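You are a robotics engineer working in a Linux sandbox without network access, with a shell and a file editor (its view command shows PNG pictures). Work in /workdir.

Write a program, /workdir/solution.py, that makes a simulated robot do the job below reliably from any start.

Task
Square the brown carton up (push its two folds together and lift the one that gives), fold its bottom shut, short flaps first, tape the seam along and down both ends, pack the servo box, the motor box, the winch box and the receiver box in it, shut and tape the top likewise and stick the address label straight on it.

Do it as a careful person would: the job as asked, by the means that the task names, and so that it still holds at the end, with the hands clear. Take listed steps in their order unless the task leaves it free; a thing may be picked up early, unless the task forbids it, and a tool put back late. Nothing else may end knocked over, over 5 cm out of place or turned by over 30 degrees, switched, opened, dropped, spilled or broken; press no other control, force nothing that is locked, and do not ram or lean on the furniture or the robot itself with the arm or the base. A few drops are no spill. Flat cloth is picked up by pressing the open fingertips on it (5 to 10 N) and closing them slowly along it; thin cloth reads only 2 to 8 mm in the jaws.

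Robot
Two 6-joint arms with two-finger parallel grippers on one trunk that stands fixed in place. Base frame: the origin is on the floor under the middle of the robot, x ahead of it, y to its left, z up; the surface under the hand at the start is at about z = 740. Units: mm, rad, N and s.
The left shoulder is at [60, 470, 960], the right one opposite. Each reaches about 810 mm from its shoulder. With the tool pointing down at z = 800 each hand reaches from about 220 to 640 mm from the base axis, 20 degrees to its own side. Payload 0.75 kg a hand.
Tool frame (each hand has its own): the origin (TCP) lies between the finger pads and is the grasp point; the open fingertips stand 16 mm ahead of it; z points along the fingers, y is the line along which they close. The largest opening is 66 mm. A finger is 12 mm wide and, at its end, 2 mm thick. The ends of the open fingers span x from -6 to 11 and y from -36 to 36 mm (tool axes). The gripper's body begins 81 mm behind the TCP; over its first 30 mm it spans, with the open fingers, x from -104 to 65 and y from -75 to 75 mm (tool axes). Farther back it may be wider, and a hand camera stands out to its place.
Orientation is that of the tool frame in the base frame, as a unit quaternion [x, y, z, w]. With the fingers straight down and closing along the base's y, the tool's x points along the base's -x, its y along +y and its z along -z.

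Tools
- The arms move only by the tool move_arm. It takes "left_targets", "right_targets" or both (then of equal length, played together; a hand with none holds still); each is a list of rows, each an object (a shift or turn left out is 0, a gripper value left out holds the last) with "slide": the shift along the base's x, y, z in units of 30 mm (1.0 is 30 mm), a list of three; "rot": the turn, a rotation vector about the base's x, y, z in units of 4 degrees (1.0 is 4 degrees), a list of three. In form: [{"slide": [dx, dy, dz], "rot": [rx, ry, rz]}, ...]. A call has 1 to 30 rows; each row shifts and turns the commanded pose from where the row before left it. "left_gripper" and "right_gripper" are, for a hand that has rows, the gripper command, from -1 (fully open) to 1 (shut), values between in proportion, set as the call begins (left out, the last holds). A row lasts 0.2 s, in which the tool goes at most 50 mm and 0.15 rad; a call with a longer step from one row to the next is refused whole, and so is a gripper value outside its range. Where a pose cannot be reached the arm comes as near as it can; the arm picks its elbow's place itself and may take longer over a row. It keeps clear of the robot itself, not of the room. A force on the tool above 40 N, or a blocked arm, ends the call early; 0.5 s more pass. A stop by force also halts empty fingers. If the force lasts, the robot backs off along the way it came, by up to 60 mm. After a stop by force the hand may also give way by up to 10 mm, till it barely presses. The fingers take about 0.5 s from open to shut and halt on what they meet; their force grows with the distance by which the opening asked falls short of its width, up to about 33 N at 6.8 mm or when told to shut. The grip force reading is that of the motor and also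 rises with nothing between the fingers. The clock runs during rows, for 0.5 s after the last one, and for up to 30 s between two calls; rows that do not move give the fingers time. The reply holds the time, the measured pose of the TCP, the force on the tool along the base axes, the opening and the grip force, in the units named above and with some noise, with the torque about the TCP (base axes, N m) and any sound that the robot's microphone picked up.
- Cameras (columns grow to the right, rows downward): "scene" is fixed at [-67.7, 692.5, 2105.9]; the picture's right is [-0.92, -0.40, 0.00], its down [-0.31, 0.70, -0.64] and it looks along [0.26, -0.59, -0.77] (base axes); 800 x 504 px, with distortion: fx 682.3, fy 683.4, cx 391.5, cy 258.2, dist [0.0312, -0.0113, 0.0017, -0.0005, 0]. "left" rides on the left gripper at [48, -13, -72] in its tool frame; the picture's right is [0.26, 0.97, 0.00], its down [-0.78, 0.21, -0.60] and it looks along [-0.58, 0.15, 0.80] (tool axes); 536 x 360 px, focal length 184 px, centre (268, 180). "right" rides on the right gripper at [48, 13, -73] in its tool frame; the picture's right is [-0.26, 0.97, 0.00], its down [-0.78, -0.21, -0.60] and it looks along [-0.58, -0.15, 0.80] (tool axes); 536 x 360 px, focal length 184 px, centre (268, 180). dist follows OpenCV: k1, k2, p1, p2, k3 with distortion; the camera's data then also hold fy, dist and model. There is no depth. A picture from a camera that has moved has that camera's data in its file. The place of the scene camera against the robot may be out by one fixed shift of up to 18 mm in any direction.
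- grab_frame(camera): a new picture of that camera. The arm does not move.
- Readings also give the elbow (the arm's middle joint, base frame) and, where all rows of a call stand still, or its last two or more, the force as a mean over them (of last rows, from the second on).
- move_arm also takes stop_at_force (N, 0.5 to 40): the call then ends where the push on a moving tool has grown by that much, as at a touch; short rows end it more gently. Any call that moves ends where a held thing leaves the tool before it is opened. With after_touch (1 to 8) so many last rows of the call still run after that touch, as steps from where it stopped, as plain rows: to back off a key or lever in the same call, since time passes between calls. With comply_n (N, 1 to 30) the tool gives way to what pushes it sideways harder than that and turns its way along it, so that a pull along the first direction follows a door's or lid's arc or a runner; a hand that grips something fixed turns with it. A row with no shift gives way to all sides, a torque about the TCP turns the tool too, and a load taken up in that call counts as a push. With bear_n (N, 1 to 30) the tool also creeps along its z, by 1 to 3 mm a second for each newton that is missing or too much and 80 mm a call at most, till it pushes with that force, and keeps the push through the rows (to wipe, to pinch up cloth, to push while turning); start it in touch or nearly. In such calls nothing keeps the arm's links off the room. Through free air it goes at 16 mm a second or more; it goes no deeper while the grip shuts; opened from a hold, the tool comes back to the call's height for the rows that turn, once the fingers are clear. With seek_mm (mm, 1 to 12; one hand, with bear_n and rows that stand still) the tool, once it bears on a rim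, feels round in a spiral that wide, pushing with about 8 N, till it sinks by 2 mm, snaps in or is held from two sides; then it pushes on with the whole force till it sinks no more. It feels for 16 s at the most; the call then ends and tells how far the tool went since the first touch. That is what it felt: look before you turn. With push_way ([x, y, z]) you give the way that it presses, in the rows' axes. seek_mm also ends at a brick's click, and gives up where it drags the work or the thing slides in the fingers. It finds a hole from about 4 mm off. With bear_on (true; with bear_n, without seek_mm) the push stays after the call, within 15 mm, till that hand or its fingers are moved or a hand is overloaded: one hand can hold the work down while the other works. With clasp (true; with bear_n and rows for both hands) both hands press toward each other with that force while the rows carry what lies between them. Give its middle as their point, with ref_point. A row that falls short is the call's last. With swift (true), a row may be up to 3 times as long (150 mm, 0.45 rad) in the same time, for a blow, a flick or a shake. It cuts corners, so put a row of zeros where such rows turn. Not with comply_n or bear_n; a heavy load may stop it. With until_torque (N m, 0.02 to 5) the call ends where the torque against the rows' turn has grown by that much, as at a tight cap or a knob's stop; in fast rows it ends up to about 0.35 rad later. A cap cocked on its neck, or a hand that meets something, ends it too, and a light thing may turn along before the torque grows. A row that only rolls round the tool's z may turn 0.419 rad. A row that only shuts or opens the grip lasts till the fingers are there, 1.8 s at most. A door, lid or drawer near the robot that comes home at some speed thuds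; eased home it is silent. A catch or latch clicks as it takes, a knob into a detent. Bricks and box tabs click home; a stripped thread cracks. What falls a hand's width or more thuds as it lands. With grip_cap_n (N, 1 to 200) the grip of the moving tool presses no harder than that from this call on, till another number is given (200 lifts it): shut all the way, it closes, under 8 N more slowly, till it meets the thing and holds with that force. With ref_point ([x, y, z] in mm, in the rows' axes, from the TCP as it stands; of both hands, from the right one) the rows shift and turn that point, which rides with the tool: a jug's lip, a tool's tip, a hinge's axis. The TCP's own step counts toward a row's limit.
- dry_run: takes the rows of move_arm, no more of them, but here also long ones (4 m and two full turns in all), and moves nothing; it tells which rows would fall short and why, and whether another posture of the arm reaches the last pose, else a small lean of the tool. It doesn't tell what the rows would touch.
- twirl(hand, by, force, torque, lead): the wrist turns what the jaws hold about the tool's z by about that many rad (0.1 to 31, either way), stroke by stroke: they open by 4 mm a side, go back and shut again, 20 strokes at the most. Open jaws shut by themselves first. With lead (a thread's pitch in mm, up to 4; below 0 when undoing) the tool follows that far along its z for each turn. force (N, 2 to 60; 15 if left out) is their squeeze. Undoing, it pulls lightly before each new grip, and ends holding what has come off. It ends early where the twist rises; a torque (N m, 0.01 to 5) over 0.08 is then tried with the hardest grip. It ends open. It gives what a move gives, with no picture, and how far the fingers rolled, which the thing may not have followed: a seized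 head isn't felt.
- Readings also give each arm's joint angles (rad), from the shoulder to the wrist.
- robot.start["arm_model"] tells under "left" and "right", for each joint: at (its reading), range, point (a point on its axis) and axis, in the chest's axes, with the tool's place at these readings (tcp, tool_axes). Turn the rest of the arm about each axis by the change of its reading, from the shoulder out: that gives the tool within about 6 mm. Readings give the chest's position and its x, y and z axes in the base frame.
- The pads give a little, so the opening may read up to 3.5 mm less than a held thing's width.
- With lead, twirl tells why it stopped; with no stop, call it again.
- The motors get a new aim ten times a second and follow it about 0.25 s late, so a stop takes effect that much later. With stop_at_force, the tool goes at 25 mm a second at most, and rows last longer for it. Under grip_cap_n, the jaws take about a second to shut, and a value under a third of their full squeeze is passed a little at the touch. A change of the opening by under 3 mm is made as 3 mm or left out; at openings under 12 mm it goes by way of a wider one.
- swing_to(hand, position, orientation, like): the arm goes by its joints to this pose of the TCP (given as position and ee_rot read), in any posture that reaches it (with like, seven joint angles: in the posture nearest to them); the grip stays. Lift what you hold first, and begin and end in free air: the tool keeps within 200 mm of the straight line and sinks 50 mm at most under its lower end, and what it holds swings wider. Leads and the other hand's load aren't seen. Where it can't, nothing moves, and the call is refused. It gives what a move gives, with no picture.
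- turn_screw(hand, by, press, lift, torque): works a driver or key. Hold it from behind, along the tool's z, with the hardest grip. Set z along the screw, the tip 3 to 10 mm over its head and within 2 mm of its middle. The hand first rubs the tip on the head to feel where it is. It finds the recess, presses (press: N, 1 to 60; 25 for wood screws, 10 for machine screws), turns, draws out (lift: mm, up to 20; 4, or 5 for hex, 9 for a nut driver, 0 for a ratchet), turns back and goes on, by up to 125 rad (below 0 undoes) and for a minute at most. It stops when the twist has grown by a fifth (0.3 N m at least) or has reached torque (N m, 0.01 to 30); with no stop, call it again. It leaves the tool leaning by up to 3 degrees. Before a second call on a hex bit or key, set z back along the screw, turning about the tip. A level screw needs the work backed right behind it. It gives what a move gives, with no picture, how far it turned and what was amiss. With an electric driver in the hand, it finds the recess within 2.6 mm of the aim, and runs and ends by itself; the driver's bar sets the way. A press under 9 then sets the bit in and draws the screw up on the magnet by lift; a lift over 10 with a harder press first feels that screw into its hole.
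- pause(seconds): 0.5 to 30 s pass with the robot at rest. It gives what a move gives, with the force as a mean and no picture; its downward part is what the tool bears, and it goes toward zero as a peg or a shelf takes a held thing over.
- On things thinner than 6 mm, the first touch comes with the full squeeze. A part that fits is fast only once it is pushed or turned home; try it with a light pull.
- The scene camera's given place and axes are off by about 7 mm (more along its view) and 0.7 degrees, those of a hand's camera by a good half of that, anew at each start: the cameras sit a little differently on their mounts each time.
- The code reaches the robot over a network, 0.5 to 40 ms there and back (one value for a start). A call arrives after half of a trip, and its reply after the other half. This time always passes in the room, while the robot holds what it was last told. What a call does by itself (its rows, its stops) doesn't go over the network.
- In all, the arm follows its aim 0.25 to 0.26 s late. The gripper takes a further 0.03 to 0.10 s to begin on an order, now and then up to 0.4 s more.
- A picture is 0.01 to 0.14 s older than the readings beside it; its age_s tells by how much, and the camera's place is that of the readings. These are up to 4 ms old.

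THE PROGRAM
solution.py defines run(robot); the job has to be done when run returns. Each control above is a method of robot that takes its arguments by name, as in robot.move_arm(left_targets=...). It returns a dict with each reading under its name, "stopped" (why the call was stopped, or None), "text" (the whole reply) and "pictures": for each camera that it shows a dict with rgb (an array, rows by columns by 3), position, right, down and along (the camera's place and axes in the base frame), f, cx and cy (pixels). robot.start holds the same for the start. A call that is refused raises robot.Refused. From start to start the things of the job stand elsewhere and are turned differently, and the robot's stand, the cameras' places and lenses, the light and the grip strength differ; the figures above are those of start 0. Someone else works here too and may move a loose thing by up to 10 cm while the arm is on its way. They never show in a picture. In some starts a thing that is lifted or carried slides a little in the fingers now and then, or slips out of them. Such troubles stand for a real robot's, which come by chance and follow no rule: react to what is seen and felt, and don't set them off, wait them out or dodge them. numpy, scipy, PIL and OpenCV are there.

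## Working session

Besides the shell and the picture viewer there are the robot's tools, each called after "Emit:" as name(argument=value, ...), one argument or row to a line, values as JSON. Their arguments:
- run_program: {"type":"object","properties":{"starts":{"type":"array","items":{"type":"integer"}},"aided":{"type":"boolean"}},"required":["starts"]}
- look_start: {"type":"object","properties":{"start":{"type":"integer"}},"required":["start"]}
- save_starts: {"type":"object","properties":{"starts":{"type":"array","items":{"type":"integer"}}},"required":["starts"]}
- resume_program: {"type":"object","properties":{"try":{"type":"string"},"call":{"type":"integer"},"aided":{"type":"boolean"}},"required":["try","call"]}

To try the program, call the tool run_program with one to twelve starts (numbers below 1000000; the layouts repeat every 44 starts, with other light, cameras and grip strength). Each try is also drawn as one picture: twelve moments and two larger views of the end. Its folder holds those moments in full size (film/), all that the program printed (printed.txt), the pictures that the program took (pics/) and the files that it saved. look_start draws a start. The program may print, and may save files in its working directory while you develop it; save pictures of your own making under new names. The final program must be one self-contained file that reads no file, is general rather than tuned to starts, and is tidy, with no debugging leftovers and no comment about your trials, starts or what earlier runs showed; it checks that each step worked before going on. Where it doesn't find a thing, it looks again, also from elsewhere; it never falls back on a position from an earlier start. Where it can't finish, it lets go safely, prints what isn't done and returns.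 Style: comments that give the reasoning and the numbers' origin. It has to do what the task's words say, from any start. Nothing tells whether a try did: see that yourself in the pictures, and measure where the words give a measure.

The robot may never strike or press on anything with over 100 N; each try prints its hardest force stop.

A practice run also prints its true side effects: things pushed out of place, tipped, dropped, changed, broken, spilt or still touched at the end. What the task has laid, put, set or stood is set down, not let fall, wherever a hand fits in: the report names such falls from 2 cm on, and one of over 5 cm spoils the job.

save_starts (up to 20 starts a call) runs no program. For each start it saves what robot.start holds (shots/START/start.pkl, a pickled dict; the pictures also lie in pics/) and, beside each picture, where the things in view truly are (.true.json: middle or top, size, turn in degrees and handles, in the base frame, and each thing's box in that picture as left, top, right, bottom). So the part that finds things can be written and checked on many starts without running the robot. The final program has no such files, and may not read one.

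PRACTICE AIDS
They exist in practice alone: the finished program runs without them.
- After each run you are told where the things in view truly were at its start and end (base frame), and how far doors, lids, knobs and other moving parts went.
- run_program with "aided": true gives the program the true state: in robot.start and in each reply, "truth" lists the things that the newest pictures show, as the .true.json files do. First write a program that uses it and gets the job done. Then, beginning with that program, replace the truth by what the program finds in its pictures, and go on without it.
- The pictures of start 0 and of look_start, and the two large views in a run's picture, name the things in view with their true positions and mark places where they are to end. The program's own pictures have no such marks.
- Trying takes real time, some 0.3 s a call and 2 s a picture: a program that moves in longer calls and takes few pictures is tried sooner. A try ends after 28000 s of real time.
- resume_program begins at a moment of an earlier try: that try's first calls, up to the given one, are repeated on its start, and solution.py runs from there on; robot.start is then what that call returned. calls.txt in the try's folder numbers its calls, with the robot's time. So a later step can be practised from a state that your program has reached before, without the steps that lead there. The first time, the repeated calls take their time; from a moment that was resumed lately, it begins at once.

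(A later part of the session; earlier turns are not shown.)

```bash
cd /workdir; ls; wc -l src/*.py
```

```text
cal1.py
cal2.py
k1.py
k2.py
k3.py
k4.py
k5.py
k6.py
k7.py
k8.py
lay.py
mont.py
old
pics
runs
shots
solution.py
src
start0
v
zoom.py
  163 src/lib.py
  166 src/p1_geom.py
  151 src/p2_arm.py
  136 src/p3_room.py
  212 src/p4_plan.py
  523 src/p7_job.py
   19 src/vis0.py
 1370 total
```

```bash
cd /workdir; cat src/p1_geom.py src/p2_arm.py
```

```text
from functools import lru_cache
from itertools import product

import numpy as np
import cv2
from scipy.spatial.transform import Rotation as Rot

# ---------------------------------------------------------------- geometry

TABLE = 740.0
X, Y, Z = np.eye(3)
RAD = np.pi / 180


def vec(*a):
    return np.array(a, float)


def unit(v):
    v = np.asarray(v, float)
    return v / np.linalg.norm(v)


def rx(a):
    c, s = np.cos(a), np.sin(a)
    return np.array([[1, 0, 0], [0, c, -s], [0, s, c]])


def ry(a):
    c, s = np.cos(a), np.sin(a)
    return np.array([[c, 0, s], [0, 1, 0], [-s, 0, c]])


def rz(a):
    c, s = np.cos(a), np.sin(a)
    return np.array([[c, -s, 0], [s, c, 0], [0, 0, 1]])


def turn(w):
    return cv2.Rodrigues(np.asarray(w, float))[0]


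def turn_of(R):
    return Rot.from_matrix(R).as_rotvec()


def frame(z, x=None, y=None):
    """Axes with z as given and x (or y) as near as can be to the hint."""
    z = unit(z)
    if x is not None:
        x = unit(x - z * np.dot(x, z))
        return np.column_stack([x, np.cross(z, x), z])
    y = unit(y - z * np.dot(y, z))
    return np.column_stack([np.cross(y, z), y, z])


class Pose:
    """A rigid placement: pose @ pose composes, pose(points) carries points over."""

    def __init__(self, p=(0, 0, 0), R=None):
        self.p = np.array(p, float)
        self.R = np.eye(3) if R is None else np.array(R, float)

    def __call__(self, points):
        return np.asarray(points, float) @ self.R.T + self.p

    def __matmul__(self, other):
        return Pose(self(other.p), self.R @ other.R)

    def inv(self):
        return Pose(-self.R.T @ self.p, self.R.T)

    def local(self, points):
        return (np.asarray(points, float) - self.p) @ self.R

    def shifted(self, d):
        return Pose(self.p + d, self.R)

    def toward(self, other, t):
        return Pose(self.p + t * (other.p - self.p), turn(t * turn_of(other.R @ self.R.T)) @ self.R)

    def gap(self, other):
        return np.linalg.norm(other.p - self.p), np.linalg.norm(turn_of(other.R @ self.R.T))

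    @property
    def yaw(self):
        return np.arctan2(self.R[1, 0], self.R[0, 0])


def placed(point, R, at):
    """The pose with axes R whose own point `point` lies at `at`."""
    return Pose(np.asarray(at, float) - R @ np.asarray(point, float), R)


DOWN = frame(-Z, x=-X)
TIP = vec(2, 0, 16)     # the middle between the fingertips, in the tool frame


def lean(toward, tilt, roll):
    """Tool axes: tilted from straight down toward a bearing, in degrees. Roll 0 has the camera below."""
    return rz(toward * RAD) @ ry(-tilt * RAD) @ DOWN @ rz(roll * RAD)


def leans(towards, tilts, rolls, axes=np.eye(3)):
    return [axes @ lean(*angles) for angles in product(towards, tilts, rolls)]

# ---------------------------------------------------------------- the arms' kinematics

SIDE = {'left': 1, 'right': -1}
# Links and joint ranges as in robot.start["arm_model"], without its fixed third joint.
UPPER, FORE, HAND = vec(60, 0, 300), 300.0, 200.0
Q_LOW = vec(-3.054, -1.815, 0.035, -3.054, -1.832, -3.054)
Q_HIGH = vec(3.054, 1.221, 3.106, 3.054, 2.199, 3.054)


def shoulder(hand):
    return vec(60, 470 * SIDE[hand], 960)


def chain(hand, q):
    """Tool pose, elbow and wrist for six joint angles; the left arm mirrors the right."""
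    m = -SIDE[hand]
    R = rz(m * q[0]) @ ry(q[1])
    elbow = shoulder(hand) + R @ UPPER
    R = R @ ry(q[2])
    wrist = elbow + R[:, 2] * FORE
    R = R @ rz(m * q[3]) @ ry(q[4]) @ rz(m * q[5])
    return Pose(wrist + R[:, 2] * HAND, R), elbow, wrist


def forward(hand, q):
    return chain(hand, q)[0]


def inverse(hand, pose):
    """Both wrist postures for a tool pose, and by how many mm the arm is short of full stretch."""
    m = -SIDE[hand]
    d = pose.p - pose.R[:, 2] * HAND - shoulder(hand)
    upper, r = np.linalg.norm(UPPER), np.linalg.norm(d)
    bend = np.arccos(np.clip((r * r - upper ** 2 - FORE ** 2) / (2 * upper * FORE), -1, 1))
    crank = np.arctan2(UPPER[0], UPPER[2])
    yaw = np.arctan2(d[1], d[0])
    q2 = (np.arctan2(np.hypot(d[0], d[1]), d[2]) - crank
          - np.arctan2(FORE * np.sin(bend), upper + FORE * np.cos(bend)))
    M = (rz(yaw) @ ry(q2 + bend + crank)).T @ pose.R
    postures = [vec(m * yaw, q2, bend + crank, m * np.arctan2(s * M[1, 2], s * M[0, 2]),
                    s * np.arccos(np.clip(M[2, 2], -1, 1)), m * np.arctan2(s * M[2, 1], -s * M[2, 0]))
                for s in (1, -1)]
    return postures, upper + FORE - r


def follow(hand, pose, near):
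    """The posture for a pose that lies next to `near`, with the rolls unwrapped."""
    postures = [near + (q - near + np.pi) % (2 * np.pi) - np.pi for q in inverse(hand, pose)[0]]
    return min(postures, key=lambda q: np.abs(q - near).sum())


def joint_room(q):
    return min((q - Q_LOW).min(), (Q_HIGH - q).min())


def jacobian(hand, q, point=TIP):
    """How a point of the tool moves (mm) and the tool turns, for a radian of each joint."""
    here = forward(hand, q)
    moved = [forward(hand, q + 1e-4 * e) for e in np.eye(6)]
    return np.array([np.r_[m(point) - here(point), turn_of(m.R @ here.R.T)] for m in moved]) / 1e-4

# ---------------------------------------------------------------- moving

class Trouble(Exception):
    """A step cannot be done or did not work."""


# Friction lets each joint trail its aim by about this much. The aim is led by the same amount in
# the way the joint moves; a little too small a lead converges, too large a one would hunt.
LEAD = vec(0.2, 1.0, 0.75, 0.12, 0.38, 0.15) * RAD
STIFF = vec(215, 215, 215, 80, 165, 80)      # N m a radian
OPEN = 66.0


class Arm:
    def __init__(self, hand):
        self.hand = hand
        self.offset = np.zeros(6)      # true joint angle minus its reading
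        self.mount = Pose()            # the camera in the tool frame
        self.lag = np.zeros(6)         # aim minus reading
        self.goal = None               # the true pose last asked for
        self.asked = OPEN              # the opening last asked for
        self.load = None               # balls round what it holds, in the tool frame

    def read(self, reply):
        h = self.hand
        shown = Pose(reply[h + '_position'], Rot.from_quat(reply[h + '_ee_rot']).as_matrix())
        self.shown = shown
        self.q = np.array(reply[h + '_joint angles'])[[0, 1, 3, 4, 5, 6]]
        self.width = reply[h + '_gripper_width']
        self.force = np.array(reply[h + '_wrist_force'])

    @property
    def joints(self):
        return self.q + self.offset

    @property
    def pose(self):
        return forward(self.hand, self.joints)

    def braced(self, pose, force, standing=False):
        """What to ask of the soft arm so that it is at `pose` while its tips push with `force`.

        While the arm stands, friction carries the load on its three pitch joints.
        """
        q = follow(self.hand, pose, self.joints)
        give = jacobian(self.hand, q)[:, :3] @ force / 1000 / STIFF
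        return forward(self.hand, q + give * (vec(1, 0, 0, 1, 0, 1) if standing else 1))


class Body:
    """Both arms, commanded in true poses."""

    def __init__(self, robot):
        self.robot = robot
        self.left, self.right = self.arms = Arm('left'), Arm('right')
        self.take(robot.start)
        for arm in self.arms:
            arm.goal = arm.pose

    def take(self, reply):
        self.reply = reply
        for arm in self.arms:
            arm.read(reply)

    def other(self, arm):
        return self.right if arm is self.left else self.left

    def play(self, tracks, press=(), grips=None, rest=0, lead=True, **options):
        """Runs one pose or posture a row for each arm in `tracks`; tells why it stopped, or None.

        An arm in `press` is meant to be held back by something, so its lag is taken as real. For
        a free arm any lag beyond the friction is a drift or a load, and is made up for.
        """
        count = max(len(t) for t in tracks.values())
        for first in range(0, count, 30 - rest):
            call, aims = dict(options), {}
            for arm, track in tracks.items():
                q, lag = arm.q, arm.lag
                before = forward(arm.hand, q + lag)
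                rows = []
                for k in range(first, min(first + 30 - rest, count)):
                    to = track[min(k, len(track) - 1)]
                    arm.goal = to if isinstance(to, Pose) else forward(arm.hand, to)
                    step = (follow(arm.hand, to, q + arm.offset) if isinstance(to, Pose) else to) - arm.offset - q
                    q = q + step
                    lag = np.clip(lag + 8 * step, -LEAD, LEAD) if lead else np.zeros(6)
                    aim = forward(arm.hand, q + lag)
                    slide, rot = aim.p - before.p, turn_of(aim.R @ before.R.T)
                    # A row may go 50 mm and 0.15 rad; what is left over goes into the next one.
                    part = min(1, 49 / (np.linalg.norm(slide) + 1e-9), 0.147 / (np.linalg.norm(rot) + 1e-9))
                    before = before.toward(aim, part)
                    rows.append({'slide': (part * slide / 30).tolist(), 'rot': (part * rot / (4 * RAD)).tolist()})
                aims[arm] = follow(arm.hand, before, q)
                call[arm.hand + '_targets'] = rows + [{'slide': [0, 0, 0]}] * rest
            for arm, width in (grips or {}).items():
                arm.asked = width
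                call[arm.hand + '_gripper'] = float(np.clip(1 - 2 * width / OPEN, -1, 1))
            self.take(self.robot.move_arm(**call))
            stopped = self.reply['stopped']
            for arm, aim in aims.items():
                lag = aim - arm.q
                arm.lag = np.zeros(6) if stopped else lag if arm in press else np.clip(lag, -LEAD, LEAD)
                if stopped:
                    arm.goal = arm.pose
            if stopped:
                return stopped
        return None

    def move(self, paths, step=30.0, **options):
        """Straight pieces through the given poses, the arms keeping time with each other."""
        tracks = {arm: [] for arm in paths}
        at = {arm: arm.goal if arm in options.get('press', ()) else arm.pose for arm in paths}
        for k in range(max(len(p) for p in paths.values())):
            to = {arm: path[min(k, len(path) - 1)] for arm, path in paths.items()}
            gaps = [at[arm].gap(to[arm]) for arm in paths]
            n = int(np.ceil(max(1, *[max(d / step, a / min(0.12, step / 150)) for d, a in gaps])))
            for arm in paths:
                tracks[arm] += [at[arm].toward(to[arm], (i + 1) / n) for i in range(n)]
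            at = to
        return self.play(tracks, **options)

    def go(self, arm, *path, within=None, **options):
        """Moves one arm; with `within` it then corrects till it is that near (mm)."""
        stopped = self.move({arm: path}, **options)
        for _ in range(4 if within else 0):
            d, a = arm.pose.gap(path[-1])
            if stopped or (d < within and a < within / 150):
                break
            stopped = self.move({arm: [path[-1]]})
        return stopped

    def push(self, arm, path, **options):
        """Moves one arm against something that holds it back."""
        if self.move({arm: path}, press=[arm], **options):
            raise Trouble('the %s hand was stopped' % arm.hand)

    def hands(self, widths, **options):
        """Sets the openings while the arms stand still."""
        call = {}
        for arm, width in widths.items():
            if width != arm.asked or options:
                arm.asked = width
                call[arm.hand + '_targets'] = [{'slide': [0, 0, 0]}] * 3
                call[arm.hand + '_gripper'] = float(np.clip(1 - 2 * width / OPEN, -1, 1))
        if call:
            self.take(self.robot.move_arm(**call, **options))

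    def grip(self, arm, width, **options):
        self.hands({arm: width}, **options)
        return arm.width
```

```bash
cd /workdir; cat src/p3_room.py src/p4_plan.py
```

```text
# ---------------------------------------------------------------- what is in the way

class Block:
    """A box: pose of its middle and its half sizes."""

    def __init__(self, pose, size):
        self.pose, self.half = pose, np.asarray(size, float) / 2

    def distance(self, points):
        d = np.abs(self.pose.local(points)) - self.half
        return np.linalg.norm(np.maximum(d, 0), axis=-1) + np.minimum(d.max(-1), 0)


def span(pose, low, high):
    """The block between two corners given in `pose`."""
    low, high = np.asarray(low, float), np.asarray(high, float)
    return Block(pose @ Pose((low + high) / 2), np.abs(high - low))


@lru_cache(maxsize=None)
def hand_balls(width):
    """The gripper as balls (x, y, z, radius) in the tool frame, from its data and its pictures."""
    balls = []
    for s in (1, -1):
        for z, half_x, r, gap in ((14.5, 4, 1.5, 0), (8, 5, 3, 0), (-3, 7, 4.5, 1), (-14, 8, 6.5, 2),
                                  (-27, 10, 9, 3), (-42, 14, 11, 4), (-56, 17, 11, 5), (-70, 14, 11, 5)):
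            balls += [(2 + x, s * (width / 2 + gap + r), z, r) for x in (-half_x, half_x)]
    balls += [(x, y, -91, 13) for x in (-12, 12) for y in np.linspace(-64, 64, 7)]       # rail
    balls += [(52, y, -82, 15) for y in (-12, 12)]                                       # camera
    balls += [(-45, 0, -128, 14)] + [(x, y, z, 17) for x, z in ((-70, -128), (-88, -118)) for y in (-9, 9)]
    balls += [(0, 0, z, 30) for z in (-125, -160, -195)]                                 # wrist
    return np.array(balls, float)


def arm_balls(hand, q, width, load=None):
    """Hand, load and links in the base frame."""
    tool, elbow, wrist = chain(hand, q)
    own = hand_balls(width) if load is None else np.vstack([hand_balls(width), load])
    t = np.linspace(0.1, 1, 7)[:, None]
    links = np.vstack([wrist + t * (elbow - wrist), elbow + t[:5] * (shoulder(hand) - elbow)])
    return np.vstack([np.column_stack([tool(own[:, :3]), own[:, 3]]),
                      np.column_stack([links, np.full(len(links), 42.0)])])


class Blocks:
    """Many blocks, asked at once."""

    def __init__(self, blocks):
        self.R = np.array([b.pose.R for b in blocks])
        self.p = np.array([b.pose.p @ b.pose.R for b in blocks])[:, None]
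        self.half = np.array([b.half for b in blocks])[:, None]

    def clearance(self, balls):
        d = np.abs(balls[:, :3] @ self.R - self.p) - self.half
        return (np.sqrt((np.maximum(d, 0) ** 2).sum(-1)) + np.minimum(d.max(-1), 0) - balls[:, 3]).min()


def clearance(balls, blocks):
    return Blocks(blocks).clearance(balls) if blocks else 999.0


def apart(a, b):
    return (np.linalg.norm(a[:, None, :3] - b[None, :, :3], axis=2) - a[:, None, 3] - b[None, :, 3]).min()


# ---------------------------------------------------------------- the carton

# Sizes between the creases, measured on the pictures. The carton's frame has its origin in the
# middle of the front wall's outer face; x runs from the bottom to the top, y along the wall to the
# left, z toward the back wall. Lying flat or squared up, its axes are about the robot's.
LONG, WIDE, HIGH, FLAP, CARD = 240.0, 170.0, 101.0, 85.0, 4.0
WALLS = ('front', 'left', 'back', 'right')


class Carton:
    """Its pose, the angle between front and left wall, and how far each flap is folded in."""

    def __init__(self, pose, shear=np.pi / 2, folds=None):
        self.pose, self.shear, self.folds = pose, shear, dict(folds or {})

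    @staticmethod
    def standing(place, yaw, up, shear=np.pi / 2, folds=None):
        """On the table with the end `up` uppermost; at yaw 0 its left wall is on the left."""
        way = 1 if up == 'bottom' else -1
        foot = HIGH / 2 + (FLAP if up == 'bottom' else CARD)
        R = rz(yaw) @ ry(way * np.pi / 2)
        return Carton(placed(Carton(Pose(), shear).middle + X * way * foot, R, vec(*place[:2], TABLE)), shear, folds)

    @property
    def middle(self):
        return self.pose([0, -WIDE / 2 * np.cos(self.shear), WIDE / 2 * np.sin(self.shear) + CARD / 2])

    @property
    def yaw(self):
        return np.arctan2(-self.pose.R[0, 1], self.pose.R[1, 1])

    @property
    def rim(self):
        """The middle of a standing carton's upper rim; x runs along the seam, away from the left arm."""
        along = self.pose.R[:, 1] * np.sign(self.pose.R[:, 1] @ vec(0.6, -0.8, 0))
        return Pose(self.middle + Z * HIGH / 2, frame(Z, x=along))

    def folded(self, folds):
        return Carton(self.pose, self.shear, {**self.folds, **folds})

    def plates(self):
        """Walls and flaps as name: (pose, length, height).

        A plate's y runs along its crease from the pose's origin, x away from it, z into the carton.
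        """
        up = vec(0, -np.cos(self.shear), np.sin(self.shear)) * WIDE
        corners = [vec(0, -LONG / 2, CARD / 2), vec(0, LONG / 2, CARD / 2)]
        corners += [corners[1] + up, corners[0] + up]
        plates = {}
        for k, wall in enumerate(WALLS):
            a, b = corners[k], corners[(k + 1) % 4]
            length, short = (WIDE, True) if k % 2 else (LONG, False)
            along = (b - a) / length
            middle = self.pose @ Pose((a + b) / 2, np.column_stack([X, along, vec(0, -along[2], along[1])]))
            plates[wall] = middle @ Pose((-HIGH / 2, 0, 0)), length, HIGH
            for end, R in (('top', np.eye(3)), ('bottom', rz(np.pi))):
                crease = Pose(R[:, 0] * (HIGH / 2 - CARD * short), R @ ry(-self.folds.get((wall, end), 0.0)))
                plates[wall, end] = middle @ crease, length - (8 if short else 3), FLAP
        return plates

    def plate(self, name):
        return self.plates()[name][0]

    def flap_toward(self, end, way):
        """The flap of that end on the side that faces `way`."""
        return max(((wall, end) for wall in WALLS), key=lambda flap: -self.plate(flap[0]).R[:, 2] @ way)

    def blocks(self, without=()):
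        return [span(pose, (0, -length / 2, -CARD / 2), (height, length / 2, CARD / 2))
                for name, (pose, length, height) in self.plates().items() if name not in without]

# ---------------------------------------------------------------- finding a way

def postures(hand, pose, room=0.1):
    """The postures that reach a pose with some room to the joints' stops."""
    both, slack = inverse(hand, pose)
    return [q for q in both if joint_room(q) > room] if slack > 4 else []


def traced(hand, q, poses, room=0.06):
    """The postures along poses, starting next to q; None if the arm cannot follow them."""
    track = []
    for pose in poses:
        before, q = q, follow(hand, pose, q)
        if inverse(hand, pose)[1] < 3 or joint_room(q) < room or (track and np.abs(q - before).max() > 0.9):
            return None
        track.append(q)
    return track


def between(poses, step=25.0):
    """The poses with more of them put in between."""
    out = [poses[0]]
    for a, b in zip(poses, poses[1:]):
        d, angle = a.gap(b)
        n = int(np.ceil(max(1, d / step, angle * 200 / step)))
        out += [a.toward(b, (i + 1) / n) for i in range(n)]
    return out


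class Space:
    """How clear an arm's postures are of the things, the table and the other arm."""

    def __init__(self, body, arm, blocks):
        other = body.other(arm)
        self.hand, self.width, self.load = arm.hand, round(arm.width), arm.load
        self.other = arm_balls(other.hand, other.joints, round(other.width), other.load)
        self.blocks = Blocks(list(blocks) + [span(Pose(), (-400, -1200, 600), (1400, 1200, TABLE))]
                             + [span(Pose(), (-400, -700, 600), (175, 700, 820))]
                             + [span(Pose(shoulder(h)), (-100, -75, -250), (60, 75, -70)) for h in SIDE])

    def room(self, q):
        balls = arm_balls(self.hand, q, self.width, self.load)
        return min(self.blocks.clearance(balls), apart(balls, self.other) - 10)

    def free(self, a, b, need):
        """Whether the straight way in the joints keeps the clearance that `need` asks for."""
        n = int(np.abs(b - a) @ REACH / 18) + 2
        steps = (a + t * (b - a) for t in np.random.default_rng(0).permutation(np.linspace(0, 1, n)))
        return all(self.room(q) >= need(q) for q in steps)

    def way(self, a, b, margin):
        """Postures from a to b. Near ends that are tight themselves the margin is eased."""
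        ends = [(q, self.room(q) - 1.5) for q in (a, b)]

        def need(q):
            return min([margin] + [r + 0.08 * max(0, np.abs(q - e) @ REACH - 30) for e, r in ends])

        rng = np.random.default_rng(1)
        trees = [[(a, None)], [(b, None)]]
        path = [a, b] if self.free(a, b, need) else None
        for k in range(2500):
            if path:
                break
            mine, theirs = trees[k % 2], trees[1 - k % 2]
            aim = mine[rng.integers(len(mine))][0] + rng.normal(size=6) * rng.choice([25, 60, 130]) / REACH
            if k % 3 == 0:
                here = forward(self.hand, mine[-1][0])
                aim = follow(self.hand, here.shifted(Z * rng.uniform(20, 120) - here.R[:, 2] * rng.uniform(0, 60)),
                             mine[-1][0])
            near = min(mine, key=lambda node: np.abs(node[0] - aim) @ REACH)
            if joint_room(aim) < 0.1 or aim[4] * np.sign(a[4]) < 0.25 or not self.free(near[0], aim, need):
                continue
            mine.append((aim, near))
            meet = min(theirs, key=lambda node: np.abs(node[0] - aim) @ REACH)
            if self.free(aim, meet[0], need):
                halves = [[], []]
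                for half, node in zip(halves, (mine[-1], meet)):
                    while node:
                        half.append(node[0])
                        node = node[1]
                path = (halves[0][::-1] + halves[1])[::1 if k % 2 == 0 else -1]
        if not path:
            raise Trouble('the %s arm finds no free way' % self.hand)
        short = [0]
        while short[-1] < len(path) - 1:
            i = short[-1]
            short.append(next(j for j in range(len(path) - 1, i, -1)
                              if j == i + 1 or self.free(path[i], path[j], need)))
        return [path[i] for i in short]

    def gate(self, a, b, margin):
        """A posture between a and b with room to swing the wrist through straight."""
        level = a[4] / (a[4] - b[4])
        for lift in (0, 0.25, 0.5):
            for t in sorted(np.linspace(0, 1, 7), key=lambda t: abs(t - level)):
                ends = [a + t * (b - a) - vec(0, lift, 0, 0, 0, 0) for _ in range(2)]
                ends[0][4], ends[1][4] = 0.35 * np.sign(a[4]), 0.35 * np.sign(b[4])
                if joint_room(ends[0]) > 0.1 and self.free(*ends, lambda q: margin + 10):
                    return ends[0]
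        raise Trouble('the %s arm has no room to turn its wrist over' % self.hand)


# About how far the hand's parts go, in mm, for a radian of each joint.
REACH = vec(550, 550, 450, 180, 250, 110)


def swing(body, arm, way, step=35.0):
    """Moves the arm through these postures, straight in its joints."""
    track = []
    for a, b in zip(way, way[1:]):
        poses = [forward(arm.hand, a + t * (b - a)) for t in np.linspace(0, 1, 9)]
        d, angle = np.max([p.gap(n) for p, n in zip(poses, poses[1:])], axis=0) * 8
        n = int(np.ceil(max(1, d / step, angle * 280 / step, np.abs(b - a).max() * 250 / step)))
        track += [a + (b - a) * (i + 1) / n for i in range(n)]
    if body.play({arm: track}):
        raise Trouble('the %s arm met something on its way' % arm.hand)


def retreat(body, arm, *shifts, step=18.0):
    """Takes the fingertips away by these steps. Where the wrist would come straight or to a stop, it is kept stiff."""
    way = [arm.joints]
    for shift in shifts:
        n = int(np.linalg.norm(shift) / 20) + 1
        for _ in range(n):
            before = way[-1]
            aim = forward(arm.hand, before).shifted(shift / n)
            q = follow(arm.hand, aim, before)
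            if (q[4] * np.sign(before[4]) < min(0.3, abs(before[4])) or joint_room(q) < min(0.08, joint_room(before))
                    or inverse(arm.hand, aim)[1] < 8):
                q = before.copy()
                for _ in range(5):
                    J = jacobian(arm.hand, q)[:3, :3]
                    q[:3] += np.linalg.solve(J @ J.T + 900 * np.eye(3), J @ (aim(TIP) - forward(arm.hand, q)(TIP)))
            way.append(q)
    swing(body, arm, way, step + 3)


def travel(body, arm, goal, blocks, margin=22.0, within=None, step=35.0):
    """Takes the arm round the things to a posture, or to a pose in the nearest posture."""
    if isinstance(goal, Pose):
        choice = postures(arm.hand, goal)
        if not choice:
            raise Trouble('the %s arm cannot reach its place' % arm.hand)
        goal = min(choice, key=lambda q: np.abs(q - arm.joints) @ REACH)
    space = Space(body, arm, blocks)

    # Next to a straight wrist the tool's poses do not tell the two rolls apart. So the wrist goes
    # through straight in a call of its own, with nothing else moving, and the outcome is checked.
    for attempt in range(4):
        if arm.joints[4] * goal[4] > 0:
            break
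        if attempt == 3:
            raise Trouble('the %s wrist does not turn over' % arm.hand)
        swing(body, arm, space.way(arm.joints, space.gate(arm.joints, goal, margin), margin), step)
        swing(body, arm, [arm.joints, arm.joints * vec(1, 1, 1, 1, -1, 1)], step)
    swing(body, arm, space.way(arm.joints, goal, margin), step)
    if within:
        end = forward(arm.hand, goal)
        if max(np.multiply(arm.pose.gap(end), (1, 150))) > within:
            body.go(arm, end, within=within)


def choose(body, arm, options, blocks, work=(), beyond=(), enough=15.0, step=30.0):
    """The best of several lists of poses, with the posture to begin it in and its clearance.

    `blocks` must be kept clear of all along; `work` is what the fingers are meant to touch, so only
    the rest of the hand must keep clear of it, and only in the first two poses. Poses `beyond`
    the path's end need only be within reach.
    """
    space = Space(body, arm, blocks)
    work = Blocks(work) if work else None
    width = round(arm.width)
    best = None
    for poses in options:
        for q in postures(arm.hand, poses[0]):
            dense = between(poses, step)
            track = traced(arm.hand, q, dense)
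            if not track or not traced(arm.hand, track[-1], between([poses[-1], *beyond], step)):
                continue
            # Soft joints track badly at full stretch, next to a stop and with a straight wrist.
            score = -np.abs(q - arm.joints) @ REACH / 700
            score -= max(0, 35 - min(inverse(arm.hand, p)[1] for p in poses)) / 4
            score -= max(0, 0.3 - min(joint_room(t) for t in track)) * 25
            score -= max(0, 0.4 - min(abs(t[4]) for t in track)) * 50
            room = enough
            for k, t in enumerate(track):
                if best and score + room < best[0]:
                    break
                balls = arm_balls(arm.hand, t, width, arm.load)
                body_balls = balls[balls[:, 3] > 6]
                room = min(room, space.blocks.clearance(body_balls), apart(balls, space.other) - 5)
                if work and k <= len(between(poses[:2], step)) - 1:
                    room = min(room, work.clearance(balls[balls[:, 3] > 11.5]))
            if not best or score + room > best[0]:
                best = score + room, poses, q, room
    if not best:
        raise Trouble('the %s arm has no posture for its next step' % arm.hand)
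    return best[1:]


def possible(plan, cases):
    """What `plan` gives for those cases that it can deal with."""
    found = []
    for case in cases:
        try:
            found.append(plan(case))
        except Trouble as trouble:
            last = trouble
    if not found:
        raise last
    return found
```

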